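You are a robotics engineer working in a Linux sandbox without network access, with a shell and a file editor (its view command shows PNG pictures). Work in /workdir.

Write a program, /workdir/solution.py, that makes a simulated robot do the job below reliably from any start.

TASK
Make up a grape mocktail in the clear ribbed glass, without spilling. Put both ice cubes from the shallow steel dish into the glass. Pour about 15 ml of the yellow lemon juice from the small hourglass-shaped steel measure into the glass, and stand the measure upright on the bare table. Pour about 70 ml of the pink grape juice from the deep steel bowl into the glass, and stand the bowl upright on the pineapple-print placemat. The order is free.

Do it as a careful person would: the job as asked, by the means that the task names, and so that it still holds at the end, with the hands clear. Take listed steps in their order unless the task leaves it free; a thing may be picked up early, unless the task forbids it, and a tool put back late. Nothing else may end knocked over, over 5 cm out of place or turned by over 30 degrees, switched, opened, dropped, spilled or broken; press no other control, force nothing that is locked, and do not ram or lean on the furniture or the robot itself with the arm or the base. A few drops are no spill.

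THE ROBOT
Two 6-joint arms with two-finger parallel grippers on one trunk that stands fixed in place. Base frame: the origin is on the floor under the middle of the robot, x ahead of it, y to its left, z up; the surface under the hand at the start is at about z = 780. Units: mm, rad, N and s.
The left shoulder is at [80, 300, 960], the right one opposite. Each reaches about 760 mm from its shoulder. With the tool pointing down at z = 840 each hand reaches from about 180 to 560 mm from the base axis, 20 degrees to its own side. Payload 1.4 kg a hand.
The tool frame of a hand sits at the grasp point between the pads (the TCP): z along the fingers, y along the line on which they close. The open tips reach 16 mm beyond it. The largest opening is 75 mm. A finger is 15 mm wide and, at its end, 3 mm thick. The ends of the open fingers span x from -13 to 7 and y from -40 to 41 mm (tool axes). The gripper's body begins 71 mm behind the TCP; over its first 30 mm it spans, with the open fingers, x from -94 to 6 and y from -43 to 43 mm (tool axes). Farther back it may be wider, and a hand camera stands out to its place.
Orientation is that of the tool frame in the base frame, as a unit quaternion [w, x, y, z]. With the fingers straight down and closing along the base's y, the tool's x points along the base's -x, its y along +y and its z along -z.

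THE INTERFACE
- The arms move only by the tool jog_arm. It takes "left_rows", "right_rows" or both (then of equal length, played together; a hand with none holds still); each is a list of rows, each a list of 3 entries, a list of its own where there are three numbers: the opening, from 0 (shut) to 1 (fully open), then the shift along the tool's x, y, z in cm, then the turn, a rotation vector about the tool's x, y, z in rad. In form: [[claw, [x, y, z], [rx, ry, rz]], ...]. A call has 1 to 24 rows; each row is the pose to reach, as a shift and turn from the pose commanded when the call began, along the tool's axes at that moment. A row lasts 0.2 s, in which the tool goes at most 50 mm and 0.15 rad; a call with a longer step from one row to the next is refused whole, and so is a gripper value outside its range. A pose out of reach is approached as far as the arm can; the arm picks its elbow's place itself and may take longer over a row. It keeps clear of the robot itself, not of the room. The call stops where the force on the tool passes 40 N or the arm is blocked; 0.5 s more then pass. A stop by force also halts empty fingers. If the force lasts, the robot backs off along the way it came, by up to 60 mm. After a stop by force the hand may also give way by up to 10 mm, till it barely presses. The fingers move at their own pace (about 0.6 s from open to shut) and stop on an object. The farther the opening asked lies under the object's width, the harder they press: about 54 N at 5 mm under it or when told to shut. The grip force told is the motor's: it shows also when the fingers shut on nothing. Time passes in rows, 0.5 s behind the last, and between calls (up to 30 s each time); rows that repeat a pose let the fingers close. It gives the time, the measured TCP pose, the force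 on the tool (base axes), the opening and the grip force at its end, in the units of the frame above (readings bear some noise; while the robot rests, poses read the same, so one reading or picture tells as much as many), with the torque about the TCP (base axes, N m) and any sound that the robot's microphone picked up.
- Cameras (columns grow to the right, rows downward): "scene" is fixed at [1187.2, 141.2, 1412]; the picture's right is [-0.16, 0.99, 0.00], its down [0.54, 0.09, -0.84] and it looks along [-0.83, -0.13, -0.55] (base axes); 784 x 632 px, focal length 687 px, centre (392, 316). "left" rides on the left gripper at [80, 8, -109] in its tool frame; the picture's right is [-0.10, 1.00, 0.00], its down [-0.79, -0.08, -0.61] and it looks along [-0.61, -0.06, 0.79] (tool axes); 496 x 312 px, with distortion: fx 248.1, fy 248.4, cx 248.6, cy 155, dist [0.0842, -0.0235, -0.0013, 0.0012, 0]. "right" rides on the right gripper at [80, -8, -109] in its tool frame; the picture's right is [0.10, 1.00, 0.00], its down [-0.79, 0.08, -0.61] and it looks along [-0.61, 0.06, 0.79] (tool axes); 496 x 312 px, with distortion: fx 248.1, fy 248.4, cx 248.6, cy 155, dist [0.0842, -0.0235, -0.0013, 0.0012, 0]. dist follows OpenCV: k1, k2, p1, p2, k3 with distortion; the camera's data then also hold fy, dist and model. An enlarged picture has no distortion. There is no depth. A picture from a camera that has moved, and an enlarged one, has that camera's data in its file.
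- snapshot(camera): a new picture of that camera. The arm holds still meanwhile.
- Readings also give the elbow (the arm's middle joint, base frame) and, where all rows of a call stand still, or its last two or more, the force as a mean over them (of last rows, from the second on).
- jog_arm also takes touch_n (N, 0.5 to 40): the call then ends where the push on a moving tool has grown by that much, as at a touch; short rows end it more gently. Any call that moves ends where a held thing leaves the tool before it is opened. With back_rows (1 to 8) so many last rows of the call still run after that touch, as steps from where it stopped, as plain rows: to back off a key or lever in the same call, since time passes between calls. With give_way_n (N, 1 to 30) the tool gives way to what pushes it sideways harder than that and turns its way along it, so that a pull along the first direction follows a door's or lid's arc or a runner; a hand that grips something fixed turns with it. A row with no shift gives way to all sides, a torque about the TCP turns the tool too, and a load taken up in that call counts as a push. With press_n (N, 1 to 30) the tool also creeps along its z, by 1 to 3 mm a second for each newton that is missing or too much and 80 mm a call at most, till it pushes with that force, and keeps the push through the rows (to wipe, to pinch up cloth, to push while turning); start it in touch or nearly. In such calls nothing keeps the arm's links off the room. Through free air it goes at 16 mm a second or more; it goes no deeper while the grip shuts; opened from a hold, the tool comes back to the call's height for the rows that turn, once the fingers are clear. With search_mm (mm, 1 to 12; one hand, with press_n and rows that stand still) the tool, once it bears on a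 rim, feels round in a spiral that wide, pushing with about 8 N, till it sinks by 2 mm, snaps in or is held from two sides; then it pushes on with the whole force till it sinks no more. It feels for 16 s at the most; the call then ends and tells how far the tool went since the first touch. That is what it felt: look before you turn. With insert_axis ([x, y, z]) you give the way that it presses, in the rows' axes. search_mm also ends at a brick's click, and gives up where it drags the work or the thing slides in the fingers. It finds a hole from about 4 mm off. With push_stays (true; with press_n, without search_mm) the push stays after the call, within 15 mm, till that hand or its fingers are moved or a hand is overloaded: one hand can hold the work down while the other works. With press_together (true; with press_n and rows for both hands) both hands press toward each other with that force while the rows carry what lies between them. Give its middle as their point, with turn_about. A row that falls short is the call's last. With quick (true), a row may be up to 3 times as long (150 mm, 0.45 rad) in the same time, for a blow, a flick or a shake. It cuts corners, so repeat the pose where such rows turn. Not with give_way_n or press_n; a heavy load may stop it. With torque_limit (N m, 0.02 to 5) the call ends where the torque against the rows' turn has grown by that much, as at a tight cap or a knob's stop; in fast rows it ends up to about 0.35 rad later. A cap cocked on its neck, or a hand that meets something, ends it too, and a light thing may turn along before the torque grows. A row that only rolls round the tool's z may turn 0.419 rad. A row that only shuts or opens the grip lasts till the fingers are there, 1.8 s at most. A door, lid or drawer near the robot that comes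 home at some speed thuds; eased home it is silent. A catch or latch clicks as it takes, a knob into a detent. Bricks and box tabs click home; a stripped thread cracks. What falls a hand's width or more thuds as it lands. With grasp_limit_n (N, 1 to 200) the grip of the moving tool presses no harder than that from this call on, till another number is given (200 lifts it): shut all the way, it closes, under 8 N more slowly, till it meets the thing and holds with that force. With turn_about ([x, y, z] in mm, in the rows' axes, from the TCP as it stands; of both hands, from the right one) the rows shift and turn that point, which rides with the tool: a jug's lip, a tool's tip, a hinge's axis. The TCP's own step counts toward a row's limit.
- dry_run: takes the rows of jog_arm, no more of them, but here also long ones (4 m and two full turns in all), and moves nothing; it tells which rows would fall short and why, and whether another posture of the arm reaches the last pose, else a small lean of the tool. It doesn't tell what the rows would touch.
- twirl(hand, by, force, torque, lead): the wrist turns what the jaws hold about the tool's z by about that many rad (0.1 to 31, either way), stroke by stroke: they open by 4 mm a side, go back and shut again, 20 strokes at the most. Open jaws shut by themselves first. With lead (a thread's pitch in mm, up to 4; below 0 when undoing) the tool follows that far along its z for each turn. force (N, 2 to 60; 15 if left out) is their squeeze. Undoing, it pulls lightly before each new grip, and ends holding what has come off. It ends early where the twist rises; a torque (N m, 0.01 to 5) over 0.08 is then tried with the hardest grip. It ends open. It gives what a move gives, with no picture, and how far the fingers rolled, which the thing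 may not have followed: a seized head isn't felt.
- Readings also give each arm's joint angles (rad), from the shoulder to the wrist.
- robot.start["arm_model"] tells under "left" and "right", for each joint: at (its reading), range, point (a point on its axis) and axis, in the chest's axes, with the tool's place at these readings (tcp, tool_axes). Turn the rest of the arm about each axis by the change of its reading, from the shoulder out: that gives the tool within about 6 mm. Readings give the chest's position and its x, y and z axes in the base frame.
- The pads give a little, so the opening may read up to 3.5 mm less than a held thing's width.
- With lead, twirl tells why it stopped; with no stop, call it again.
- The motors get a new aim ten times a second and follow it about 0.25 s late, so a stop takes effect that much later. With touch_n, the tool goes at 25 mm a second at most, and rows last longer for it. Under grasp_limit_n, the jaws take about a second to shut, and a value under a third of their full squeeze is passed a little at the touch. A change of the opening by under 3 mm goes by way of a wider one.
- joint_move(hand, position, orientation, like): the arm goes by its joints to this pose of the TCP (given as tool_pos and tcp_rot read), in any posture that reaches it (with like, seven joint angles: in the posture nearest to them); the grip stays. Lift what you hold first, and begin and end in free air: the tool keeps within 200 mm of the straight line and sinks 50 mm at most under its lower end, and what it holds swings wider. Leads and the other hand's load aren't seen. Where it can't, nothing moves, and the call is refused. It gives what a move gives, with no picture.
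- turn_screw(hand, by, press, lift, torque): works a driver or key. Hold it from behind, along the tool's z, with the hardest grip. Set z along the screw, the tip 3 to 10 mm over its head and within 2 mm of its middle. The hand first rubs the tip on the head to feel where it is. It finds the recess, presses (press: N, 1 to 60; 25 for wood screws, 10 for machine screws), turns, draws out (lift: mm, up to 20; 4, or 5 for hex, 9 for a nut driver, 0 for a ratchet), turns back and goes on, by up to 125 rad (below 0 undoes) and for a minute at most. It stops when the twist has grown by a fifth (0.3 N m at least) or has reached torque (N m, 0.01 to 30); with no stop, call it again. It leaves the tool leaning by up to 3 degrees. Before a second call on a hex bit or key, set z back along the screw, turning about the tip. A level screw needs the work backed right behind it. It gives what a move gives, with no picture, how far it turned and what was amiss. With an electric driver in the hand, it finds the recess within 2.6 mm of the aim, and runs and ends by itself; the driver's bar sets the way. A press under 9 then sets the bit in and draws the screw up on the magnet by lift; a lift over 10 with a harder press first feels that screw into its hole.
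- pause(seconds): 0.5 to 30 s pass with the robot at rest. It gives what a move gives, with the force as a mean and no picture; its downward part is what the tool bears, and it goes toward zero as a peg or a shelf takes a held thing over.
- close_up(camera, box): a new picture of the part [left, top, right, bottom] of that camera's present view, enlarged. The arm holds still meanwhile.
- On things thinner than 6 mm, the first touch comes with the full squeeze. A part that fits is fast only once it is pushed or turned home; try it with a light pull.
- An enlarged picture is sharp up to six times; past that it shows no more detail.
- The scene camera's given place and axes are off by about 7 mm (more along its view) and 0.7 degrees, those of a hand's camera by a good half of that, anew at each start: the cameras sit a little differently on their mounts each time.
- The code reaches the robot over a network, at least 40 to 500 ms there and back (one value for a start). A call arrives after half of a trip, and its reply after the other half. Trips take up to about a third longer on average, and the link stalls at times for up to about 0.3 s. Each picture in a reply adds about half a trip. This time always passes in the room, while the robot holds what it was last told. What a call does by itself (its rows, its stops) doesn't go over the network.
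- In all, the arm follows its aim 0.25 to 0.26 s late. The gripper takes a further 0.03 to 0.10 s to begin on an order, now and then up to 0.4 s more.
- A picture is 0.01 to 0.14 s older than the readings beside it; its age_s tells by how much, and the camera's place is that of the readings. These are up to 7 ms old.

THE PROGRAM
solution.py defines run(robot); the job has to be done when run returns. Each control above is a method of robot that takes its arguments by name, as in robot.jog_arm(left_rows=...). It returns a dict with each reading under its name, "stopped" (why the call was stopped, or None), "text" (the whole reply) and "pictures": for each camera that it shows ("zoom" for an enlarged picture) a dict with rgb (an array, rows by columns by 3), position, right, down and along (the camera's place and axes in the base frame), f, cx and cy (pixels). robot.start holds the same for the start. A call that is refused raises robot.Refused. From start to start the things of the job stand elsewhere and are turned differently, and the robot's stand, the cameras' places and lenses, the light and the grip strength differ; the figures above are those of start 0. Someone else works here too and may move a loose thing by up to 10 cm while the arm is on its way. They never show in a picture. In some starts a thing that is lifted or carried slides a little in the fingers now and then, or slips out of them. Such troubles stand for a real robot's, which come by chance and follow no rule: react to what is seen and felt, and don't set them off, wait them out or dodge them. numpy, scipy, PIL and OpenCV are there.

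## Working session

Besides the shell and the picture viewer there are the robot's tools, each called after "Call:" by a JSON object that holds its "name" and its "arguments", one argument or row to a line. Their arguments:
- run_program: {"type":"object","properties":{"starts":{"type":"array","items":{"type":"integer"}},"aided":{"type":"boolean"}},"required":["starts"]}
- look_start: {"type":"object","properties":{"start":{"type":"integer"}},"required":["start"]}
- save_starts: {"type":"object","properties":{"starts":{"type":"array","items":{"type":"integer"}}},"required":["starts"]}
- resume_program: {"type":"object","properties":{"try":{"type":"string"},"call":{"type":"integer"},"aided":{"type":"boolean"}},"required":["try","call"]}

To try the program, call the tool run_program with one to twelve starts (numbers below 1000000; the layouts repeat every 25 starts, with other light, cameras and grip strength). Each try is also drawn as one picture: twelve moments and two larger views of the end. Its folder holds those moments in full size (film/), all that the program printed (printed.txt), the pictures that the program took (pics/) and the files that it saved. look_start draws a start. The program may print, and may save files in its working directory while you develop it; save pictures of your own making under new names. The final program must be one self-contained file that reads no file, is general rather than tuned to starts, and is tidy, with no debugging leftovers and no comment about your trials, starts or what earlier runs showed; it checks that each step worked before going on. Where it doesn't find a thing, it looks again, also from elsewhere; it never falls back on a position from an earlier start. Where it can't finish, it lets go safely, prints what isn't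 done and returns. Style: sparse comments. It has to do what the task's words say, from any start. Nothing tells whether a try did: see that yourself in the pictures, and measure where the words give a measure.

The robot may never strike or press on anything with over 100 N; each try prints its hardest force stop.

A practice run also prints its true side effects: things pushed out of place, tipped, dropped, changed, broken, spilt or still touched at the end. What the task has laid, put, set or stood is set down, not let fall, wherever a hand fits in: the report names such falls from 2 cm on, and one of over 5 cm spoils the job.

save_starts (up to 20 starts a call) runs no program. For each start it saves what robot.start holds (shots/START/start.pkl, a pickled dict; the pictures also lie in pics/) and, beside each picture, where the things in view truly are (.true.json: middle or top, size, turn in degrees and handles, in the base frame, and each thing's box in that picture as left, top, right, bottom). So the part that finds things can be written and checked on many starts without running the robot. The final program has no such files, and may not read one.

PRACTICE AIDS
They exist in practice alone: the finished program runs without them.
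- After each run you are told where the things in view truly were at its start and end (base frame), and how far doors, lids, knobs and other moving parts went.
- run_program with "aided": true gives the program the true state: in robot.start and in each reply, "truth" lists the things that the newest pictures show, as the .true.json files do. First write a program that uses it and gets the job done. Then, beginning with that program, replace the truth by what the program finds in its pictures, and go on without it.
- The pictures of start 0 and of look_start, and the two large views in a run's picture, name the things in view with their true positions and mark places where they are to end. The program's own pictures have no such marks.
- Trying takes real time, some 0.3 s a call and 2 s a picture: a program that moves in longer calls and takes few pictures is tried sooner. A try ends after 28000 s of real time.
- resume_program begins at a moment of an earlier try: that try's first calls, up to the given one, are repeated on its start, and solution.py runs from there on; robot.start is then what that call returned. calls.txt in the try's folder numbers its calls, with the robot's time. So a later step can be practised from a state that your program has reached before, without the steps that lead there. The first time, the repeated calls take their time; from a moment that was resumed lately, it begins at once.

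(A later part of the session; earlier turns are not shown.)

```bash
cd /workdir; sed -n 1451,1900p solution.py
```

```text
                higher, right = (shore_support(view, vessel, depths) for depths in vessel.levels)
                if right > max(higher + .1, .33):
                    return True
        return False

    def watch(self, points):
        """Looks at the points, and gives a function that tells whether they still look the same."""
        def unchanged():
            if before is None:
                return False
            after = self.body.shoot(before.camera, points)
            seen = before.sees(points) & after.sees(points)
            old, new = (sample(blur(view.rgb.mean(-1), 4), view.project(points)) for view in (before, after))
            return seen.mean() > .4 and np.ptp((new - old)[seen]) < 8

        before = next((views[0] for views in self.body.looks(points, 0, 1) if views), None)
        return unchanged

    def cube_at(self, spot, doubted=False):
        for views in self.body.looks(spot + 15 * BALL, 22, 1, (62 if doubted else 25) * DEG):
            cubes = [(certainty, pose) for view in views
                     for certainty, pose in find_cubes(view, spot, 30, lambda grid: norm(grid - spot) < 9, 2)
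                     if not doubted or certainty > .66 and looks_like_ice(view, pose)]
            certainty, pose = max(cubes, key=lambda cube: cube[0], default=(0, None))
            if certainty > .45:
                return pose
        return None

    def cubes_in_dish(self, dish, moves):
        middle = np.r_[dish.at[:2], DISH_FLOOR + CUBE_HEIGHT]
        for views in self.body.looks(dish.at + dish.ring(), 5, moves, 65 * DEG):
            cubes = [pose for view in views if view.sees(dish.at + dish.ring()).mean() > .8
                     for certainty, pose in find_cubes(view, middle, 85, lambda grid: norm(grid - middle) < 64)
                     if certainty > .52]
            if cubes:
                return cubes
        return []

    def stray_cubes(self, places):
        """Cubes that lie on the table around any of the places."""
        def open_ground(grid):
            return self.on_worktop(grid) & np.all([norm((grid - v.at)[..., :2]) > v.radii[-1] + 8
                                                   for v in self.body.vessels if v.at is not None], 0)

        tried = []
        for middle in (np.r_[p[:2], TABLE + CUBE_HEIGHT + 1] for p in places):
            for views in self.body.looks(level_grid(middle, 130, 26).reshape(-1, 3), 30, 2):
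                cubes = [cube for view in views for cube in find_cubes(view, middle, 200, open_ground, 10)[:2]]
                for certainty, pose in sorted(cubes, key=lambda cube: -cube[0]):
                    if certainty > .45 and all(norm(origin(pose) - earlier) > 8 for earlier in tried):
                        tried.append(origin(pose))
                        cube = self.cube_at(origin(pose), doubted=True)
                        if cube is not None:
                            return [cube]
        raise Trouble('an ice cube is not to be seen')


# The job

class Job:
    """Each step can be taken up again from wherever a trouble left it."""

    def __init__(self, robot):
        self.vessels = self.glass, self.dish, self.measure, self.bowl = Glass(), Dish(), Measure(), Bowl()
        self.body = Body(robot, self.vessels)
        self.rig, self.scout = self.body.rig, Scout(self.body)
        self.arm = self.body.arms['left']
        self.held = self.grip = self.first_grip = self.width = self.home = self.way_out = None
        self.cubes_in, self.lost_at, self.served = 0, [], set()

    def joints(self, T):
        return self.rig.joints(self.arm.side, T)

    def employ(self, arm):
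        self.arm = self.body.at_work = arm
        self.make_way()

    def make_way(self):
        self.body.park(self.body.other(self.arm))

    def check(self, *vessels, **options):
        for vessel in vessels:
            self.scout.check(vessel, **options)
        self.make_way()

    def locate(self, *vessels):
        self.body.at_work = None
        for vessel in vessels:
            self.scout.locate(vessel)

    def come_above(self, poses):
        """Travels to above the first pose that it finds a way to, and looks whether the way down is still clear."""
        arm, body, q = self.arm, self.body, self.joints(np.array(poses))
        body.rise(arm)
        self.check_hold()
        for choice in varied(q, 24):
            down = way_up(body.room(arm), q[choice])[::-1]
            path = body.way(arm, down[0], self.grip)
            if path is not None:
                arm.follow(path, CARRY if len(arm.cargo) else FREE)
                self.check_hold()
                near = [v for v in self.vessels if v in self.scout.in_sight and v.distance(origin(poses[choice])) < 260]
                self.check(*near, unless_hidden=True)
                return choice, down
        raise Trouble(f'the {arm.side} arm finds no clear way')

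    def hold(self, vessel, grip):
        self.held, self.grip, self.width, vessel.at = vessel, grip, self.arm.opening, None
        self.scout.in_sight.discard(vessel)
        self.arm.carry(place(inverse(grip), vessel.skin()), vessel.mass + vessel.juice / 1000)

    def regard(self, to_pour=False):
        """Looks how the vessel sits in the fingers, and gives its pose."""
        self.width = self.arm.opening
        pose = self.scout.in_hand(self.held, self.arm, self.grip)
        self.hold(self.held, inverse(pose) @ self.arm.tool())
        if to_pour and self.hangs_badly():
            raise Moved(f'the {self.held.name} hangs from the fingertips')
        return pose

    def hangs_badly(self):
        return origin(self.grip - self.first_grip)[2] > 9

    def check_hold(self):
        if self.held and self.arm.opening < self.held.widths[0]:
            raise Trouble(f'the {self.held.name} has slipped out')
        if self.held and self.arm.opening < self.width - .9:
            self.regard()
            raise Moved(f'the {self.held.name} has slid in the fingers')

    def release(self, opening):
        self.held = self.grip = None
        self.arm.carry()
        self.arm.grip(opening)

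    # Ice

    def add_ice(self):
        while self.dish not in self.served:
            if len(self.arm.cargo) and not self.held and len(self.drop_poses(self.arm)):
                self.drop_cube()
            self.let_go()
            self.locate(self.glass, self.dish)
            cubes = self.scout.cubes_in_dish(self.dish, 1 if self.cubes_in + len(self.lost_at) >= 2 else 3)
            if cubes or self.cubes_in < 2:
                self.take_cube(cubes or self.scout.stray_cubes(self.lost_at[::-1] + [self.dish.at, self.glass.at]))
            else:
                self.served.add(self.dish)

    def take_cube(self, cubes, opening=38):
        grips, awkward = cube_grips()
        lifts, plans = shift(np.outer([0, 20, 60], UP)), []
        for arm in self.body.calibrated:
            room = self.body.room(arm, opening=opening, floor=TABLE - 10)
            room.other = np.zeros((1, 3)), np.zeros(1)
            for cube in cubes if len(self.drop_poses(arm)) else ():
                worth = merit(room, self.rig.joints(arm.side, lifts @ (cube @ grips)[:, None]), 6, 0) - awkward
                plans.append((worth.max(), arm, cube, grips[worth.argmax()]))
        worth, arm, cube, grip = max(plans, key=lambda plan: plan[0], default=[-1] * 4)
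        if worth < -.9:
            raise Trouble('an ice cube is out of reach')
        self.employ(arm)
        arm.claw = opening
        arm.follow(self.come_above([lifts[2] @ cube @ grip])[1], CARRY)
        arm.line(shift(34 * UP) @ cube @ grip)
        arm.settle(2.5)
        seen = self.scout.cube_at(origin(cube))
        if seen is None:
            raise Moved('an ice cube has been moved')
        self.make_way()
        pose = seen @ turn(UP, np.pi / 2 * np.round((level_turn(cube) - level_turn(seen)) / (np.pi / 2))) @ grip
        try:
            arm.line(shift(30 * UP) @ pose)
            arm.line(pose)
            arm.settle()
            arm.grip(0, grasp_limit_n=20)
            if not 16 < arm.opening < 31:
                self.release(opening)
                raise Trouble('the fingers did not get hold of the ice cube')
            arm.carry(place(inverse(grip), CUBE * .7 * BALL - CUBE_HEIGHT / 2 * UP))
            self.home = pose
        finally:
            arm.line(lifts[2] @ pose)

    def drop_poses(self, arm):
        poses = shift(self.glass.at - 4 * UP) @ turn(UP, around(36)) @ slanted(20 * DEG) @ shift(2 * X)
        q = self.rig.joints(arm.side, shift(np.outer([0, 55], UP)) @ poses[:, None])
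        room = self.body.room(arm, opening=32, load=())
        room.other = np.zeros((1, 3)), np.zeros(1)
        return poses[ranking(merit(room, q, 6, 2), .1 * travel(q[:, 1], arm.goal))]

    def drop_cube(self):
        arm, glass = self.arm, self.glass
        self.employ(arm)
        poses, planned_at = self.drop_poses(arm), glass.at
        choice, _ = self.come_above(shift(55 * UP) @ poses)
        pose = shift(glass.at - planned_at) @ poses[choice]
        unchanged = self.scout.watch(glass.lower_half())
        try:
            arm.line(shift(36 * UP) @ pose)
            arm.settle(2.5)
            arm.line(pose)
            arm.settle(2)
            self.check(glass)
            arm.grip(0)
            if arm.opening < 14:
                raise Trouble('the ice cube has slipped out')
            self.release(arm.opening + 9)
        finally:
            arm.line(shift(55 * UP) @ pose)
        if unchanged():
            self.lost_at.append(glass.at)
            raise Trouble('the ice cube has not arrived in the glass')
        self.cubes_in += 1

    # Juices

    def add_juice(self, vessel):
        if self.held is not vessel or self.hangs_badly():
            self.let_go()
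            if vessel in self.served and self.stands_right(vessel):
                return
            self.locate(self.glass, vessel)
            self.take(vessel)
        if vessel not in self.served:
            self.pour(vessel)
        self.stand(vessel)
        if not self.stands_right(vessel):
            raise Trouble(f'the {vessel.name} does not stand where it should')
        if not self.scout.level_has_sunk(vessel):
            self.served.remove(vessel)
            raise Trouble(f'the juice in the {vessel.name} is not seen at the level that should remain')

    def stands_right(self, vessel):
        self.locate(vessel)
        return vessel.room_to_spare(place(inverse(self.rig.mat()), vessel.at)) > 0

    def pour_plans(self, arm, vessel, grip, room, start):
        """Directions and spins to pour with, the best first, and the merit of that one."""
        direction, spin = combinations(around(24), vessel.spins)
        tilts = np.array([0, .25, .6, 1, 1.06]) * vessel.last
        poses = pour_poses(vessel, self.glass, direction[:, None], spin[:, None], tilts[None])
        q = self.rig.joints(arm.side, poses @ grip)
        worth = merit(room, q, 7)
        if worth.max() > 0:
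            gaps = self.body.sight_gaps(arm, q[worth > 0, 2], self.glass.at + self.glass.ring(6), room.load)
            worth[worth > 0] *= np.interp((gaps > 0).mean(0), [0, .6], [.6, 1])
        order = ranking(worth, .15 * travel(q[:, 0], start))
        return direction[order], spin[order], worth.max()

    def plan_take(self, vessel):
        plans, facings = [], turn(UP, around(72))
        for arm in self.body.calibrated:
            for grip, way, awkward in vessel.grips():
                lifts = shift(np.outer([0, .5, 1], vessel.hover * way))
                q = self.rig.joints(arm.side, shift(vessel.at) @ facings[:, None] @ lifts @ grip)
                worth = merit(self.body.room(arm, vessel, opening=vessel.opening), q)
                if worth.max() < 0:
                    continue
                load = place(inverse(grip), vessel.skin())
                room = self.body.room(arm, vessel, opening=np.mean(vessel.widths), load=load)
                pouring = self.pour_plans(arm, vessel, grip, room, q[worth.argmax(), 0])[2]
                if pouring > 0:
                    plans.append((worth.max() + pouring - awkward, arm, grip, way, facings[worth.argmax()]))
        if not plans:
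            raise Trouble(f'neither arm can take the {vessel.name} and pour it')
        return max(plans, key=lambda plan: plan[0])[1:]

    def take(self, vessel):
        self.clear_hands()
        arm, grip, way, facing = self.plan_take(vessel)
        self.employ(arm)
        arm.claw = vessel.opening
        arm.follow(self.come_above([shift(vessel.at) @ facing @ shift(vessel.hover * way) @ grip])[1], CARRY)
        self.check(vessel)
        pose = shift(vessel.at) @ facing
        try:
            arm.line(pose @ shift(.8 * vessel.hover * way) @ grip)
            arm.settle(3)
            arm.line(pose @ grip)
            arm.settle()
            self.check(vessel)
            arm.grip(0, grasp_limit_n=200)
            if not vessel.widths[0] < arm.opening < vessel.widths[1]:
                raise Trouble(f'the fingers did not get hold of the {vessel.name}')
        except Trouble:
            self.release(vessel.opening)
            arm.line(pose @ shift(vessel.hover * way) @ grip)
            raise
        self.home, self.first_grip, self.way_out = pose, grip, inverse(grip) @ shift(vessel.hover * way) @ grip
        self.hold(vessel, grip)
        arm.line(shift(25 * UP) @ pose @ grip)
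        try:
            self.check_hold()
        except Moved:
            if self.hangs_badly():
                self.set_down(vessel, pose)
            raise

    def pour(self, vessel):
        arm, glass = self.arm, self.glass
        self.employ(arm)
        directions, spins, _ = self.pour_plans(arm, vessel, self.grip, self.body.room(arm), arm.goal)
        choice, _ = self.come_above(pour_poses(vessel, glass, directions, spins, np.zeros(1)) @ self.grip)

        def poses(*tilts):
            return pour_poses(vessel, glass, directions[choice], spins[choice], np.linspace(*tilts, 30)) @ self.grip

        def tip(first, last, pace):
            arm.follow(self.joints(poses(first, last)), pace)

        self.regard(to_pour=True)
        self.make_way()
        arm.follow(way_up(self.body.room(arm), self.joints(poses(0, 0)[0]))[::-1], CARRY)
        try:
            tip(0, vessel.ready, (80, .25, 2))
            tilt = lean(self.regard(to_pour=True))
            for _ in range(3):
                self.check(glass)
                first = min(tilt, vessel.last - vessel.pace[1] / 4)
                tip(tilt, first, CREEP)
                arm.settle()
                tip(first, vessel.last, vessel.pace)
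                arm.send([arm.aim] * 10)
                vessel.juice = vessel.keeps
                tilt = lean(self.regard())
                if tilt > vessel.last - vessel.slack:
                    break
        finally:
            self.make_way()
            tilt = lean(arm.tool() @ inverse(self.grip))
            tip(tilt, min(tilt, vessel.ready), (150, .5, 1))
            tip(min(tilt, vessel.ready), 0, CARRY)
        self.served.add(vessel)

    def stand(self, vessel, even_unseen=False):
        arm = self.arm
        self.employ(arm)
        spots = level_grid(origin(self.home), 180, 15).reshape(-1, 3)
        spots = spots[vessel.room_to_spare(place(inverse(self.rig.mat()), spots)) > 30]
        poses = (shift(spots)[:, None] @ turn(UP, around(36))).reshape(-1, 4, 4)
        tools = poses @ self.grip
        q = self.joints(np.stack([tools, shift(25 * UP) @ tools, tools @ self.way_out], 1))
        worth = merit(self.body.room(arm, opening=vessel.opening, floor=TABLE - 40), q, 30)
        poses = poses[ranking(worth, norm(origin(poses - self.home)) / 500 + .1 * travel(q[:, 0], arm.goal))]
        choice, down = self.come_above(shift(25 * UP) @ poses @ self.grip)
        arm.follow(down, CARRY)
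        with suppress(*[Trouble] * even_unseen):
            self.regard()
        self.set_down(vessel, poses[choice])

    def set_down(self, vessel, pose):
        arm = self.arm
        self.make_way()
        arm.line(shift(7 * UP) @ pose @ self.grip)
        arm.settle(2)
        arm.line(shift(-UP) @ pose @ self.grip, (20, .1, 1))
        arm.carry(arm.cargo)
        arm.follow([arm.goal])
        out = pose @ self.grip @ self.way_out
        vessel.at = origin(pose)
        self.release(vessel.opening)
        arm.line(out)
        self.body.rise(arm)

    # All together

    def recover(self):
        arm = self.arm
        if len(arm.cargo):
            arm.grip(0)
            if arm.opening < (self.held.widths[0] if self.held else 14):
                if self.held:
                    print(f'The {self.held.name} has slipped out of the fingers; juice may have been spilt.')
                    self.held.at = np.r_[origin(arm.tool() @ inverse(self.grip))[:2], self.held.top]
                else:
                    self.lost_at.append(origin(arm.tool()))
                self.release(10)
        self.body.rise(arm)

    def attempt(self, step, *arguments):
        """Takes a step until it works, and gives what stood in its way otherwise."""
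        patience = 4
        for arm in self.body.arms.values():
            arm.snags.clear()
        while True:
            try:
                self.recover()
                return step(*arguments)
            except (Trouble, self.body.robot.Refused) as trouble:
                if isinstance(trouble, Moved):
                    patience -= .4
                else:
                    patience -= 1
                    self.arm.snags.append(self.arm.q)
                if patience <= 0:
                    return trouble

    def let_go(self):
        if self.held:
            self.stand(self.held, even_unseen=True)
        elif len(self.arm.cargo):
            self.arm.follow(self.come_above([shift(60 * UP) @ self.home])[1], CARRY)
            self.arm.line(shift(5 * UP) @ self.home)
            self.release(self.arm.opening + 9)

    def clear_hands(self):
        self.let_go()
        for arm in self.body.arms.values():
            self.body.park(arm)


def run(robot):
    job = Job(robot)
    trouble = job.attempt(job.body.calibrate)
    if trouble:
        print(f'Nothing is done: {trouble}.')
        return
    for vessel in job.vessels:
        job.attempt(job.locate, vessel)
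    steps = {'putting both ice cubes into the glass': [job.add_ice],
             'pouring the lemon juice and standing the measure on the table': [job.add_juice, job.measure],
             'pouring the grape juice and standing the bowl on the placemat': [job.add_juice, job.bowl],
             'getting the hands clear': [job.clear_hands]}
    # The second round sees to it that each step still holds.
    troubles = {task: job.attempt(*steps[task]) for task in [*steps, *steps]}
    for task, trouble in troubles.items():
        if trouble:
            print(f'Not done: {task} ({trouble}).')
```

Call:
{"name": "run_program", "arguments": {
  "starts": [124,126,127,128,129,155,156,132,133,134,135,136]
}}

```text
start 124: the program ran to its end; ended at 486 s after 254 calls; force stops 0; side effects: none; picture: runs/041_start124/film.png
truly, at the start (base frame, mm): ice cube middle [389.0, 147.0, 792.0], turned -104.0 degrees; ribbed glass middle [388.0, -106.0, 838.0], turned -98.0 degrees; ice cube middle [458.0, 95.0, 792.0], turned -3.0 degrees; spirit measure middle [397.0, -240.0, 824.0], turned -28.0 degrees; dark wooden table top [720.0, -50.0, 780.0], turned -90.0 degrees; steel bowl middle [692.0, 84.0, 812.0], turned 11.0 degrees; pineapple print placemat middle [698.0, -50.0, 781.0], its own corners [[518.0, 210.0, 781.0], [518.0, -310.0, 781.0], [878.0, -310.0, 781.0], [878.0, 210.0, 781.0]], 100% lying open; black grape middle [560.0, 341.0, 791.0], turned 67.0 degrees; black grape middle [565.0, 314.0, 790.0], turned -174.0 degrees; black grape middle [574.0, 290.0, 791.0], turned -83.0 degrees; ice dish middle [420.0, 120.0, 798.0], turned -90.0 degrees; black grape middle [578.0, 357.0, 790.0], turned 144.0 degrees; black grape middle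 [606.0, 286.0, 791.0], turned 39.0 degrees; black grape middle [607.0, 319.0, 791.0], turned 119.0 degrees; black grape middle [605.0, 345.0, 790.0], turned -19.0 degrees; grape dish middle [610.0, 325.0, 798.0], turned -90.0 degrees
truly, at the end (base frame, mm): ice cube middle [386.0, -112.0, 818.0], turned -111.0 degrees; ribbed glass middle [388.0, -106.0, 838.0], turned -98.0 degrees; ice cube middle [389.0, -97.0, 836.0], turned -96.0 degrees; spirit measure middle [398.0, -240.0, 824.0], turned -35.0 degrees; dark wooden table top [720.0, -50.0, 780.0], turned -90.0 degrees; steel bowl middle [694.0, 82.0, 812.0], turned 17.0 degrees; pineapple print placemat middle [698.0, -50.0, 781.0], its own corners [[518.0, 210.0, 781.0], [518.0, -310.0, 781.0], [878.0, -310.0, 781.0], [878.0, 210.0, 781.0]], 100% lying open; kitchen scale tare button middle [544.0, 515.0, 799.0], slid to -0.0 (shut 0.0, open 2.0); lemon half middle [575.0, -595.0, 813.0], turned -90.0 degrees; black grape middle [560.0, 341.0, 791.0], turned 67.0 degrees; sugar spoon middle [608.0, 438.0, 784.0], turned 2.0 degrees; black grape middle [578.0, 357.0, 790.0], turned 144.0 degrees; black grape middle [565.0, 314.0, 790.0], turned -174.0 degrees; black grape middle [600.0, 372.0, 790.0], turned 12.0 degrees; black grape middle [605.0, 345.0, 790.0], turned -19.0 degrees; kitchen scale middle [630.0, 570.0, 789.0], turned -90.0 degrees
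truly, parts that move: right table drawer slides from 0 (shut) to 320 (open) mm: 0 at the start, 0 to 0 on the way, 0 at the end; kitchen scale tare button slides from 0 (shut) to 2 (open) mm: -0 at the start, -0 to -0 on the way, -0 at the end

start 126: the program ran to its end; ended at 477 s after 264 calls; force stops 0; side effects: none; picture: runs/041_start126/film.png
truly, at the start (base frame, mm): ice cube middle [389.0, 147.0, 792.0], turned -104.0 degrees; ribbed glass middle [425.0, -120.0, 838.0], turned -104.0 degrees; ice cube middle [458.0, 95.0, 792.0], turned -3.0 degrees; spirit measure middle [407.0, -205.0, 824.0], turned 161.0 degrees; dark wooden table top [720.0, -50.0, 780.0], turned -90.0 degrees; steel bowl middle [780.0, -54.0, 812.0], turned -134.0 degrees; pineapple print placemat middle [698.0, -50.0, 781.0], its own corners [[518.0, 210.0, 781.0], [518.0, -310.0, 781.0], [878.0, -310.0, 781.0], [878.0, 210.0, 781.0]], 100% lying open; black grape middle [560.0, 341.0, 791.0], turned 67.0 degrees; black grape middle [565.0, 314.0, 790.0], turned -174.0 degrees; black grape middle [574.0, 290.0, 791.0], turned -83.0 degrees; ice dish middle [420.0, 120.0, 798.0], turned -90.0 degrees; black grape middle [578.0, 357.0, 790.0], turned 144.0 degrees; black grape middle [606.0, 286.0, 791.0], turned 39.0 degrees; black grape middle [607.0, 319.0, 791.0], turned 119.0 degrees; black grape middle [605.0, 345.0, 790.0], turned -19.0 degrees; grape dish middle [610.0, 325.0, 798.0], turned -90.0 degrees
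truly, at the end (base frame, mm): ribbed glass middle [425.0, -120.0, 838.0], turned -104.0 degrees; spirit measure middle [407.0, -205.0, 824.0], turned 167.0 degrees; dark wooden table top [720.0, -50.0, 780.0], turned -90.0 degrees; steel bowl middle [764.0, -54.0, 812.0], turned -146.0 degrees; pineapple print placemat middle [698.0, -50.0, 781.0], its own corners [[518.0, 210.0, 781.0], [518.0, -310.0, 781.0], [878.0, -310.0, 781.0], [878.0, 210.0, 781.0]], 100% lying open; lemon half middle [575.0, -595.0, 813.0], turned -90.0 degrees; black grape middle [560.0, 341.0, 791.0], turned 67.0 degrees; sugar spoon middle [608.0, 438.0, 784.0], turned 2.0 degrees; black grape middle [578.0, 357.0, 790.0], turned 144.0 degrees; black grape middle [565.0, 314.0, 790.0], turned -174.0 degrees; black grape middle [600.0, 372.0, 790.0], turned 12.0 degrees; black grape middle [605.0, 345.0, 790.0], turned -19.0 degrees; kitchen scale middle [630.0, 570.0, 789.0], turned -90.0 degrees; black grape middle [574.0, 290.0, 791.0], turned -83.0 degrees; grape dish middle [610.0, 325.0, 798.0], turned -90.0 degrees; black grape middle [632.0, 367.0, 791.0], turned -5.0 degrees
truly, parts that move: kitchen scale tare button slides from 0 (shut) to 2 (open) mm: -0 at the start, -0 to -0 on the way, -0 at the end; blender speed dial turns from 0 (shut) to 120 (open) degrees: 0 at the start, 0 to 0 on the way, 0 at the end

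start 127: the program ran to its end; ended at 406 s after 254 calls; force stops 0; side effects: none; picture: runs/041_start127/film.png
truly, at the start (base frame, mm): ice cube middle [389.0, 147.0, 792.0], turned -104.0 degrees; ribbed glass middle [395.0, -97.0, 838.0], turned 144.0 degrees; ice cube middle [458.0, 95.0, 792.0], turned -3.0 degrees; spirit measure middle [375.0, -303.0, 824.0], turned 62.0 degrees; dark wooden table top [720.0, -50.0, 780.0], turned -90.0 degrees; steel bowl middle [736.0, -25.0, 812.0], turned -121.0 degrees; pineapple print placemat middle [698.0, -50.0, 781.0], its own corners [[518.0, 210.0, 781.0], [518.0, -310.0, 781.0], [878.0, -310.0, 781.0], [878.0, 210.0, 781.0]], 100% lying open; black grape middle [560.0, 341.0, 791.0], turned 67.0 degrees; black grape middle [565.0, 314.0, 790.0], turned -174.0 degrees; black grape middle [574.0, 290.0, 791.0], turned -83.0 degrees; ice dish middle [420.0, 120.0, 798.0], turned -90.0 degrees; black grape middle [578.0, 357.0, 790.0], turned 144.0 degrees; black grape middle [606.0, 286.0, 791.0], turned 39.0 degrees; black grape middle [607.0, 319.0, 791.0], turned 119.0 degrees; black grape middle [605.0, 345.0, 790.0], turned -19.0 degrees; grape dish middle [610.0, 325.0, 798.0], turned -90.0 degrees
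truly, at the end (base frame, mm): ice cube middle [395.0, -104.0, 816.0], turned 124.0 degrees; ribbed glass middle [395.0, -97.0, 838.0], turned 144.0 degrees; ice cube middle [387.0, -91.0, 836.0], turned -56.0 degrees; spirit measure middle [376.0, -303.0, 824.0], turned 61.0 degrees; dark wooden table top [720.0, -50.0, 780.0], turned -90.0 degrees; steel bowl middle [737.0, -24.0, 812.0], turned -118.0 degrees; pineapple print placemat middle [698.0, -50.0, 781.0], its own corners [[518.0, 210.0, 781.0], [518.0, -310.0, 781.0], [878.0, -310.0, 781.0], [878.0, 210.0, 781.0]], 100% lying open; kitchen scale tare button middle [544.0, 515.0, 799.0], slid to -0.0 (shut 0.0, open 2.0); lemon half middle [575.0, -595.0, 813.0], turned -90.0 degrees; black grape middle [560.0, 341.0, 791.0], turned 67.0 degrees; sugar spoon middle [608.0, 438.0, 784.0], turned 2.0 degrees; black grape middle [578.0, 357.0, 790.0], turned 144.0 degrees; black grape middle [565.0, 314.0, 790.0], turned -174.0 degrees; black grape middle [600.0, 372.0, 790.0], turned 12.0 degrees; black grape middle [605.0, 345.0, 790.0], turned -19.0 degrees; kitchen scale middle [630.0, 570.0, 789.0], turned -90.0 degrees
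truly, parts that move: kitchen scale tare button slides from 0 (shut) to 2 (open) mm: -0 at the start, -0 to -0 on the way, -0 at the end; blender speed dial turns from 0 (shut) to 120 (open) degrees: 0 at the start, 0 to 0 on the way, 0 at the end

start 128: the program ran to its end; ended at 416 s after 264 calls; force stops 0; side effects: none; picture: runs/041_start128/film.png
truly, at the start (base frame, mm): ice cube middle [339.0, 97.0, 792.0], turned -104.0 degrees; ribbed glass middle [398.0, -130.0, 838.0], turned -140.0 degrees; ice cube middle [408.0, 45.0, 792.0], turned -3.0 degrees; spirit measure middle [305.0, -247.0, 824.0], turned -161.0 degrees; dark wooden table top [670.0, -100.0, 780.0], turned -90.0 degrees; steel bowl middle [741.0, -158.0, 812.0], turned 151.0 degrees; pineapple print placemat middle [648.0, -100.0, 781.0], its own corners [[468.0, 160.0, 781.0], [468.0, -360.0, 781.0], [828.0, -360.0, 781.0], [828.0, 160.0, 781.0]], 100% lying open; black grape middle [510.0, 291.0, 791.0], turned 67.0 degrees; black grape middle [515.0, 264.0, 790.0], turned -174.0 degrees; black grape middle [528.0, 307.0, 790.0], turned 144.0 degrees; black grape middle [524.0, 240.0, 791.0], turned -83.0 degrees; black grape middle [550.0, 322.0, 790.0], turned 12.0 degrees; black grape middle [555.0, 295.0, 790.0], turned -19.0 degrees; black grape middle [557.0, 269.0, 791.0], turned 119.0 degrees; grape dish middle [560.0, 275.0, 798.0], turned -90.0 degrees; black grape middle [556.0, 236.0, 791.0], turned 39.0 degrees
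truly, at the end (base frame, mm): ice cube middle [403.0, -127.0, 820.0], turned 121.0 degrees; ribbed glass middle [398.0, -130.0, 838.0], turned -140.0 degrees; ice cube middle [392.0, -136.0, 836.0], turned -133.0 degrees; spirit measure middle [305.0, -249.0, 824.0], turned -166.0 degrees; dark wooden table top [670.0, -100.0, 780.0], turned -90.0 degrees; steel bowl middle [712.0, -157.0, 812.0], turned 172.0 degrees; pineapple print placemat middle [648.0, -100.0, 781.0], its own corners [[468.0, 160.0, 781.0], [468.0, -360.0, 781.0], [828.0, -360.0, 781.0], [828.0, 160.0, 781.0]], 100% lying open; sugar spoon middle [558.0, 388.0, 784.0], turned 2.0 degrees; lemon half middle [525.0, -645.0, 813.0], turned -90.0 degrees; black grape middle [510.0, 291.0, 791.0], turned 67.0 degrees; black grape middle [528.0, 307.0, 790.0], turned 144.0 degrees; black grape middle [550.0, 322.0, 790.0], turned 12.0 degrees; black grape middle [515.0, 264.0, 790.0], turned -174.0 degrees; black grape middle [555.0, 295.0, 790.0], turned -19.0 degrees; black grape middle [582.0, 317.0, 791.0], turned -5.0 degrees; grape dish middle [560.0, 275.0, 798.0], turned -90.0 degrees
truly, parts that move: kitchen scale tare button slides from 0 (shut) to 2 (open) mm: -0 at the start, -0 to -0 on the way, -0 at the end

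start 129: the program ran to its end; ended at 440 s after 274 calls; force stops 0; side effects: none; picture: runs/041_start129/film.png
truly, at the start (base frame, mm): ice cube middle [389.0, 247.0, 792.0], turned -104.0 degrees; ribbed glass middle [428.0, 83.0, 838.0], turned -66.0 degrees; ice cube middle [458.0, 195.0, 792.0], turned -3.0 degrees; spirit measure middle [303.0, -164.0, 824.0], turned -66.0 degrees; dark wooden table top [720.0, 50.0, 780.0], turned -90.0 degrees; steel bowl middle [635.0, 159.0, 812.0], turned -39.0 degrees; pineapple print placemat middle [698.0, 50.0, 781.0], its own corners [[518.0, 310.0, 781.0], [518.0, -210.0, 781.0], [878.0, -210.0, 781.0], [878.0, 310.0, 781.0]], 100% lying open; ice dish middle [420.0, 220.0, 798.0], turned -90.0 degrees; black grape middle [574.0, 390.0, 791.0], turned -83.0 degrees; black grape middle [565.0, 414.0, 790.0], turned -174.0 degrees; black grape middle [560.0, 441.0, 791.0], turned 67.0 degrees; black grape middle [606.0, 386.0, 791.0], turned 39.0 degrees; black grape middle [578.0, 457.0, 790.0], turned 144.0 degrees; black grape middle [607.0, 419.0, 791.0], turned 119.0 degrees; grape dish middle [610.0, 425.0, 798.0], turned -90.0 degrees; black grape middle [605.0, 445.0, 790.0], turned -19.0 degrees
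truly, at the end (base frame, mm): ribbed glass middle [428.0, 83.0, 838.0], turned -66.0 degrees; spirit measure middle [348.0, -137.0, 824.0], turned -64.0 degrees; dark wooden table top [720.0, 50.0, 780.0], turned -90.0 degrees; steel bowl middle [636.0, 161.0, 812.0], turned -21.0 degrees; pineapple print placemat middle [698.0, 50.0, 781.0], its own corners [[518.0, 310.0, 781.0], [518.0, -210.0, 781.0], [878.0, -210.0, 781.0], [878.0, 310.0, 781.0]], 100% lying open; lemon half middle [575.0, -495.0, 813.0], turned -90.0 degrees; black grape middle [560.0, 441.0, 791.0], turned 67.0 degrees; black grape middle [565.0, 414.0, 790.0], turned -174.0 degrees; black grape middle [578.0, 457.0, 790.0], turned 144.0 degrees; black grape middle [574.0, 390.0, 791.0], turned -83.0 degrees; lemon half middle [610.0, -565.0, 811.0], turned 10.0 degrees; black grape middle [600.0, 472.0, 790.0], turned 12.0 degrees; sugar spoon middle [608.0, 538.0, 784.0], turned 2.0 degrees; mint sprig middle [564.0, -656.0, 799.0], turned -105.0 degrees; black grape middle [605.0, 445.0, 790.0], turned -19.0 degrees; ice dish middle [420.0, 220.0, 798.0], turned -90.0 degrees

start 155: the program ran to its end; ended at 509 s after 269 calls; force stops 0; side effects: none; picture: runs/041_start155/film.png
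truly, at the start (base frame, mm): ice cube middle [389.0, 347.0, 792.0], turned -104.0 degrees; ribbed glass middle [358.0, 170.0, 838.0], turned -152.0 degrees; ice cube middle [458.0, 295.0, 792.0], turned -3.0 degrees; spirit measure middle [308.0, -100.0, 824.0], turned 17.0 degrees; dark wooden table top [720.0, 150.0, 780.0], turned -90.0 degrees; steel bowl middle [736.0, 15.0, 812.0], turned -77.0 degrees; pineapple print placemat middle [698.0, 150.0, 781.0], its own corners [[518.0, 410.0, 781.0], [518.0, -110.0, 781.0], [878.0, -110.0, 781.0], [878.0, 410.0, 781.0]], 100% lying open; ice dish middle [420.0, 320.0, 798.0], turned -90.0 degrees; lemon half middle [575.0, -395.0, 813.0], turned -90.0 degrees; black grape middle [574.0, 490.0, 791.0], turned -83.0 degrees; black grape middle [565.0, 514.0, 790.0], turned -174.0 degrees; black grape middle [606.0, 486.0, 791.0], turned 39.0 degrees; black grape middle [560.0, 541.0, 791.0], turned 67.0 degrees; wooden board middle [630.0, -480.0, 788.0], turned -90.0 degrees; mint sprig middle [564.0, -556.0, 799.0], turned -105.0 degrees; black grape middle [607.0, 519.0, 791.0], turned 119.0 degrees
truly, at the end (base frame, mm): ice cube middle [364.0, 171.0, 819.0], turned -78.0 degrees; ribbed glass middle [358.0, 170.0, 838.0], turned -152.0 degrees; ice cube middle [350.0, 173.0, 837.0], turned 166.0 degrees; spirit measure middle [336.0, -101.0, 824.0], turned 15.0 degrees; dark wooden table top [720.0, 150.0, 780.0], turned -90.0 degrees; steel bowl middle [722.0, 30.0, 812.0], turned -71.0 degrees; pineapple print placemat middle [698.0, 150.0, 781.0], its own corners [[518.0, 410.0, 781.0], [518.0, -110.0, 781.0], [878.0, -110.0, 781.0], [878.0, 410.0, 781.0]], 100% lying open; ice dish middle [420.0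, 320.0, 798.0], turned -90.0 degrees; mint sprig middle [564.0, -556.0, 799.0], turned -105.0 degrees; lemon half middle [575.0, -395.0, 813.0], turned -90.0 degrees; black grape middle [560.0, 541.0, 791.0], turned 67.0 degrees; black grape middle [565.0, 514.0, 790.0], turned -174.0 degrees; black grape middle [574.0, 490.0, 791.0], turned -83.0 degrees; lemon half middle [610.0, -465.0, 811.0], turned 10.0 degrees; black grape middle [578.0, 557.0, 790.0], turned 144.0 degrees; black grape middle [606.0, 486.0, 791.0], turned 39.0 degrees

start 156: the program ran to its end; ended at 405 s after 271 calls; force stops 0; side effects: none; picture: runs/041_start156/film.png
truly, at the start (base frame, mm): ice cube middle [339.0, 397.0, 792.0], turned -104.0 degrees; ribbed glass middle [315.0, 188.0, 838.0], turned -45.0 degrees; ice cube middle [408.0, 345.0, 792.0], turned -3.0 degrees; spirit measure middle [239.0, -37.0, 824.0], turned 71.0 degrees; dark wooden table top [670.0, 200.0, 780.0], turned -90.0 degrees; steel bowl middle [684.0, 158.0, 812.0], turned 129.0 degrees; pineapple print placemat middle [648.0, 200.0, 781.0], its own corners [[468.0, 460.0, 781.0], [468.0, -60.0, 781.0], [828.0, -60.0, 781.0], [828.0, 460.0, 781.0]], 100% lying open; ice dish middle [370.0, 370.0, 798.0], turned -90.0 degrees; lemon half middle [525.0, -345.0, 813.0], turned -90.0 degrees; lemon half middle [615.0, -350.0, 814.0], turned -40.0 degrees; wooden board middle [580.0, -430.0, 788.0], turned -90.0 degrees; mint sprig middle [514.0, -506.0, 799.0], turned -105.0 degrees; black grape middle [524.0, 540.0, 791.0], turned -83.0 degrees; mint sprig middle [580.0, -511.0, 799.0], turned -80.0 degrees; black grape middle [556.0, 536.0, 791.0], turned 39.0 degrees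; black grape middle [515.0, 564.0, 790.0], turned -174.0 degrees
truly, at the end (base frame, mm): ribbed glass middle [315.0, 188.0, 838.0], turned -45.0 degrees; spirit measure middle [299.0, -39.0, 824.0], turned 74.0 degrees; dark wooden table top [670.0, 200.0, 780.0], turned -90.0 degrees; steel bowl middle [684.0, 156.0, 812.0], turned 127.0 degrees; pineapple print placemat middle [648.0, 200.0, 781.0], its own corners [[468.0, 460.0, 781.0], [468.0, -60.0, 781.0], [828.0, -60.0, 781.0], [828.0, 460.0, 781.0]], 100% lying open; ice dish middle [370.0, 370.0, 798.0], turned -90.0 degrees; mint sprig middle [514.0, -506.0, 799.0], turned -105.0 degrees; black grape middle [524.0, 540.0, 791.0], turned -83.0 degrees; black grape middle [515.0, 564.0, 790.0], turned -174.0 degrees; black grape middle [510.0, 591.0, 791.0], turned 67.0 degrees; lemon half middle [525.0, -345.0, 813.0], turned -90.0 degrees; lemon half middle [560.0, -415.0, 811.0], turned 10.0 degrees; black grape middle [556.0, 536.0, 791.0], turned 39.0 degrees; black grape middle [528.0, 607.0, 790.0], turned 144.0 degrees; mint sprig middle [580.0, -511.0, 799.0], turned -80.0 degrees; black grape middle [557.0, 569.0, 791.0], turned 119.0 degrees
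truly, parts that move: blender speed dial turns from 0 (shut) to 120 (open) degrees: 0 at the start, 0 to 0 on the way, 0 at the end

start 132: the program ran to its end; ended at 505 s after 343 calls; force stops 0; side effects: none; picture: runs/041_start132/film.png
truly, at the start (base frame, mm): ice cube middle [389.0, 147.0, 792.0], turned -104.0 degrees; ribbed glass middle [409.0, -108.0, 838.0], turned -79.0 degrees; ice cube middle [458.0, 95.0, 792.0], turned -3.0 degrees; spirit measure middle [485.0, -209.0, 824.0], turned 116.0 degrees; dark wooden table top [720.0, -50.0, 780.0], turned -90.0 degrees; steel bowl middle [654.0, -70.0, 812.0], turned 156.0 degrees; pineapple print placemat middle [698.0, -50.0, 781.0], its own corners [[518.0, 210.0, 781.0], [518.0, -310.0, 781.0], [878.0, -310.0, 781.0], [878.0, 210.0, 781.0]], 100% lying open; black grape middle [560.0, 341.0, 791.0], turned 67.0 degrees; black grape middle [565.0, 314.0, 790.0], turned -174.0 degrees; black grape middle [574.0, 290.0, 791.0], turned -83.0 degrees; ice dish middle [420.0, 120.0, 798.0], turned -90.0 degrees; black grape middle [578.0, 357.0, 790.0], turned 144.0 degrees; black grape middle [606.0, 286.0, 791.0], turned 39.0 degrees; black grape middle [607.0, 319.0, 791.0], turned 119.0 degrees; black grape middle [605.0, 345.0, 790.0], turned -19.0 degrees; grape dish middle [610.0, 325.0, 798.0], turned -90.0 degrees
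truly, at the end (base frame, mm): ribbed glass middle [409.0, -108.0, 838.0], turned -79.0 degrees; spirit measure middle [471.0, -180.0, 824.0], turned 115.0 degrees; dark wooden table top [720.0, -50.0, 780.0], turned -90.0 degrees; steel bowl middle [654.0, -76.0, 812.0], turned 137.0 degrees; pineapple print placemat middle [698.0, -50.0, 781.0], its own corners [[518.0, 210.0, 781.0], [518.0, -310.0, 781.0], [878.0, -310.0, 781.0], [878.0, 210.0, 781.0]], 100% lying open; lemon half middle [575.0, -595.0, 813.0], turned -90.0 degrees; lemon half middle [610.0, -665.0, 811.0], turned 10.0 degrees; lemon half middle [665.0, -600.0, 814.0], turned -40.0 degrees; mint sprig middle [564.0, -756.0, 799.0], turned -105.0 degrees; wooden board middle [630.0, -680.0, 788.0], turned -90.0 degrees; ice dish middle [420.0, 120.0, 798.0], turned -90.0 degrees
truly, parts that move: kitchen scale tare button slides from 0 (shut) to 2 (open) mm: -0 at the start, -0 to -0 on the way, -0 at the end

start 133: the program ran to its end; ended at 372 s after 250 calls; force stops 0; side effects: none; picture: runs/041_start133/film.png
truly, at the start (base frame, mm): ice cube middle [339.0, 147.0, 792.0], turned -104.0 degrees; ribbed glass middle [396.0, -190.0, 838.0], turned -52.0 degrees; ice cube middle [408.0, 95.0, 792.0], turned -3.0 degrees; spirit measure middle [414.0, -367.0, 824.0], turned -162.0 degrees; dark wooden table top [670.0, -50.0, 780.0], turned -90.0 degrees; steel bowl middle [650.0, 79.0, 812.0], turned 97.0 degrees; pineapple print placemat middle [648.0, -50.0, 781.0], its own corners [[468.0, 210.0, 781.0], [468.0, -310.0, 781.0], [828.0, -310.0, 781.0], [828.0, 210.0, 781.0]], 100% lying open; black grape middle [515.0, 314.0, 790.0], turned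 -174.0 degrees; black grape middle [510.0, 341.0, 791.0], turned 67.0 degrees; black grape middle [524.0, 290.0, 791.0], turned -83.0 degrees; black grape middle [528.0, 357.0, 790.0], turned 144.0 degrees; black grape middle [556.0, 286.0, 791.0], turned 39.0 degrees; black grape middle [557.0, 319.0, 791.0], turned 119.0 degrees; grape dish middle [560.0, 325.0, 798.0], turned -90.0 degrees; black grape middle [555.0, 345.0, 790.0], turned -19.0 degrees; black grape middle [550.0, 372.0, 790.0], turned 12.0 degrees
truly, at the end (base frame, mm): ribbed glass middle [396.0, -190.0, 838.0], turned -52.0 degrees; spirit measure middle [398.0, -367.0, 824.0], turned -165.0 degrees; dark wooden table top [670.0, -50.0, 780.0], turned -90.0 degrees; steel bowl middle [651.0, 80.0, 812.0], turned 97.0 degrees; pineapple print placemat middle [648.0, -50.0, 781.0], its own corners [[468.0, 210.0, 781.0], [468.0, -310.0, 781.0], [828.0, -310.0, 781.0], [828.0, 210.0, 781.0]], 100% lying open; lemon half middle [525.0, -595.0, 813.0], turned -90.0 degrees; sugar spoon middle [558.0, 438.0, 784.0], turned 2.0 degrees; black grape middle [510.0, 341.0, 791.0], turned 67.0 degrees; black grape middle [528.0, 357.0, 790.0], turned 144.0 degrees; black grape middle [550.0, 372.0, 790.0], turned 12.0 degrees; black grape middle [515.0, 314.0, 790.0], turned -174.0 degrees; black grape middle [555.0, 345.0, 790.0], turned -19.0 degrees; black grape middle [524.0, 290.0, 791.0], turned -83.0 degrees; black grape middle [582.0, 367.0, 791.0], turned -5.0 degrees; grape dish middle [560.0, 325.0, 798.0], turned -90.0 degrees; black grape middle [557.0, 319.0, 791.0], turned 119.0 degrees
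truly, parts that move: kitchen scale tare button slides from 0 (shut) to 2 (open) mm: -0 at the start, -0 to -0 on the way, -0 at the end

start 134: the program ran to its end; ended at 432 s after 267 calls; force stops 0; side effects: none; picture: runs/041_start134/film.png
truly, at the start (base frame, mm): ice cube middle [389.0, 147.0, 792.0], turned -104.0 degrees; ribbed glass middle [388.0, -141.0, 838.0], turned -57.0 degrees; ice cube middle [458.0, 95.0, 792.0], turned -3.0 degrees; spirit measure middle [516.0, -348.0, 824.0], turned 2.0 degrees; dark wooden table top [720.0, -50.0, 780.0], turned -90.0 degrees; steel bowl middle [647.0, 38.0, 812.0], turned 38.0 degrees; pineapple print placemat middle [698.0, -50.0, 781.0], its own corners [[518.0, 210.0, 781.0], [518.0, -310.0, 781.0], [878.0, -310.0, 781.0], [878.0, 210.0, 781.0]], 100% lying open; black grape middle [560.0, 341.0, 791.0], turned 67.0 degrees; black grape middle [565.0, 314.0, 790.0], turned -174.0 degrees; black grape middle [574.0, 290.0, 791.0], turned -83.0 degrees; ice dish middle [420.0, 120.0, 798.0], turned -90.0 degrees; black grape middle [578.0, 357.0, 790.0], turned 144.0 degrees; black grape middle [606.0, 286.0, 791.0], turned 39.0 degrees; black grape middle [607.0, 319.0, 791.0], turned 119.0 degrees; black grape middle [605.0, 345.0, 790.0], turned -19.0 degrees; grape dish middle [610.0, 325.0, 798.0], turned -90.0 degrees
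truly, at the end (base frame, mm): ice cube middle [382.0, -139.0, 817.0], turned -180.0 degrees; ribbed glass middle [388.0, -141.0, 838.0], turned -57.0 degrees; ice cube middle [396.0, -143.0, 835.0], turned -95.0 degrees; spirit measure middle [459.0, -378.0, 824.0], turned -7.0 degrees; dark wooden table top [720.0, -50.0, 780.0], turned -90.0 degrees; steel bowl middle [649.0, 34.0, 812.0], turned 25.0 degrees; pineapple print placemat middle [698.0, -50.0, 781.0], its own corners [[518.0, 210.0, 781.0], [518.0, -310.0, 781.0], [878.0, -310.0, 781.0], [878.0, 210.0, 781.0]], 100% lying open; lemon half middle [575.0, -595.0, 813.0], turned -90.0 degrees; black grape middle [560.0, 341.0, 791.0], turned 67.0 degrees; sugar spoon middle [608.0, 438.0, 784.0], turned 2.0 degrees; black grape middle [578.0, 357.0, 790.0], turned 144.0 degrees; black grape middle [565.0, 314.0, 790.0], turned -174.0 degrees; black grape middle [600.0, 372.0, 790.0], turned 12.0 degrees; black grape middle [605.0, 345.0, 790.0], turned -19.0 degrees; black grape middle [574.0, 290.0, 791.0], turned -83.0 degrees; grape dish middle [610.0, 325.0, 798.0], turned -90.0 degrees
truly, parts that move: kitchen scale tare button slides from 0 (shut) to 2 (open) mm: -0 at the start, -0 to -0 on the way, -0 at the end

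start 135: the program ran to its end; ended at 402 s after 260 calls; force stops 0; side effects: none; picture: runs/041_start135/film.png
truly, at the start (base frame, mm): ice cube middle [389.0, 147.0, 792.0], turned -104.0 degrees; ribbed glass middle [374.0, -122.0, 838.0], turned -9.0 degrees; ice cube middle [458.0, 95.0, 792.0], turned -3.0 degrees; spirit measure middle [379.0, -274.0, 824.0], turned -12.0 degrees; dark wooden table top [720.0, -50.0, 780.0], turned -90.0 degrees; steel bowl middle [728.0, -177.0, 812.0], turned 170.0 degrees; pineapple print placemat middle [698.0, -50.0, 781.0], its own corners [[518.0, 210.0, 781.0], [518.0, -310.0, 781.0], [878.0, -310.0, 781.0], [878.0, 210.0, 781.0]], 100% lying open; black grape middle [560.0, 341.0, 791.0], turned 67.0 degrees; black grape middle [565.0, 314.0, 790.0], turned -174.0 degrees; black grape middle [574.0, 290.0, 791.0], turned -83.0 degrees; ice dish middle [420.0, 120.0, 798.0], turned -90.0 degrees; black grape middle [578.0, 357.0, 790.0], turned 144.0 degrees; black grape middle [606.0, 286.0, 791.0], turned 39.0 degrees; black grape middle [607.0, 319.0, 791.0], turned 119.0 degrees; black grape middle [605.0, 345.0, 790.0], turned -19.0 degrees; grape dish middle [610.0, 325.0, 798.0], turned -90.0 degrees
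truly, at the end (base frame, mm): ribbed glass middle [374.0, -122.0, 838.0], turned -9.0 degrees; spirit measure middle [377.0, -271.0, 824.0], turned -6.0 degrees; dark wooden table top [720.0, -50.0, 780.0], turned -90.0 degrees; steel bowl middle [728.0, -175.0, 812.0], turned 175.0 degrees; pineapple print placemat middle [698.0, -50.0, 781.0], its own corners [[518.0, 210.0, 781.0], [518.0, -310.0, 781.0], [878.0, -310.0, 781.0], [878.0, 210.0, 781.0]], 100% lying open; lemon half middle [575.0, -595.0, 813.0], turned -90.0 degrees; lemon half middle [610.0, -665.0, 811.0], turned 10.0 degrees; grape dish middle [610.0, 325.0, 798.0], turned -90.0 degrees; lemon half middle [665.0, -600.0, 814.0], turned -40.0 degrees; mint sprig middle [564.0, -756.0, 799.0], turned -105.0 degrees; wooden board middle [630.0, -680.0, 788.0], turned -90.0 degrees; ice dish middle [421.0, 120.0, 798.0], turned -90.0 degrees
truly, parts that move: kitchen scale tare button slides from 0 (shut) to 2 (open) mm: -0 at the start, -0 to -0 on the way, -0 at the end

start 136: the program ran to its end; ended at 370 s after 252 calls; force stops 0; side effects: none; picture: runs/041_start136/film.png
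truly, at the start (base frame, mm): ice cube middle [339.0, 197.0, 792.0], turned -104.0 degrees; ribbed glass middle [401.0, -112.0, 838.0], turned -57.0 degrees; ice cube middle [408.0, 145.0, 792.0], turned -3.0 degrees; spirit measure middle [419.0, -298.0, 824.0], turned 6.0 degrees; dark wooden table top [670.0, 0.0, 780.0], turned -90.0 degrees; steel bowl middle [765.0, 78.0, 812.0], turned -87.0 degrees; pineapple print placemat middle [648.0, 0.0, 781.0], its own corners [[468.0, 260.0, 781.0], [468.0, -260.0, 781.0], [828.0, -260.0, 781.0], [828.0, 260.0, 781.0]], 100% lying open; black grape middle [524.0, 340.0, 791.0], turned -83.0 degrees; black grape middle [515.0, 364.0, 790.0], turned -174.0 degrees; ice dish middle [370.0, 170.0, 798.0], turned -90.0 degrees; black grape middle [510.0, 391.0, 791.0], turned 67.0 degrees; black grape middle [556.0, 336.0, 791.0], turned 39.0 degrees; black grape middle [528.0, 407.0, 790.0], turned 144.0 degrees; black grape middle [557.0, 369.0, 791.0], turned 119.0 degrees; grape dish middle [560.0, 375.0, 798.0], turned -90.0 degrees; black grape middle [555.0, 395.0, 790.0], turned -19.0 degrees
truly, at the end (base frame, mm): ribbed glass middle [401.0, -112.0, 838.0], turned -57.0 degrees; ice cube middle [395.0, -120.0, 831.0], turned -21.0 degrees; spirit measure middle [390.0, -313.0, 824.0], turned 1.0 degrees; dark wooden table top [670.0, 0.0, 780.0], turned -90.0 degrees; steel bowl middle [731.0, 77.0, 812.0], turned -85.0 degrees; pineapple print placemat middle [648.0, 0.0, 781.0], its own corners [[468.0, 260.0, 781.0], [468.0, -260.0, 781.0], [828.0, -260.0, 781.0], [828.0, 260.0, 781.0]], 100% lying open; kitchen scale tare button middle [494.0, 565.0, 799.0], slid to -0.0 (shut 0.0, open 2.0);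 lemon half middle [525.0, -545.0, 813.0], turned -90.0 degrees; black grape middle [510.0, 391.0, 791.0], turned 67.0 degrees; black grape middle [528.0, 407.0, 790.0], turned 144.0 degrees; sugar spoon middle [558.0, 488.0, 784.0], turned 2.0 degrees; black grape middle [515.0, 364.0, 790.0], turned -174.0 degrees; black grape middle [550.0, 422.0, 790.0], turned 12.0 degrees; black grape middle [524.0, 340.0, 791.0], turned -83.0 degrees; black grape middle [555.0, 395.0, 790.0], turned -19.0 degrees; lemon half middle [560.0, -615.0, 811.0], turned 10.0 degrees
truly, parts that move: kitchen scale tare button slides from 0 (shut) to 2 (open) mm: -0 at the start, -0 to -0 on the way, -0 at the end
```

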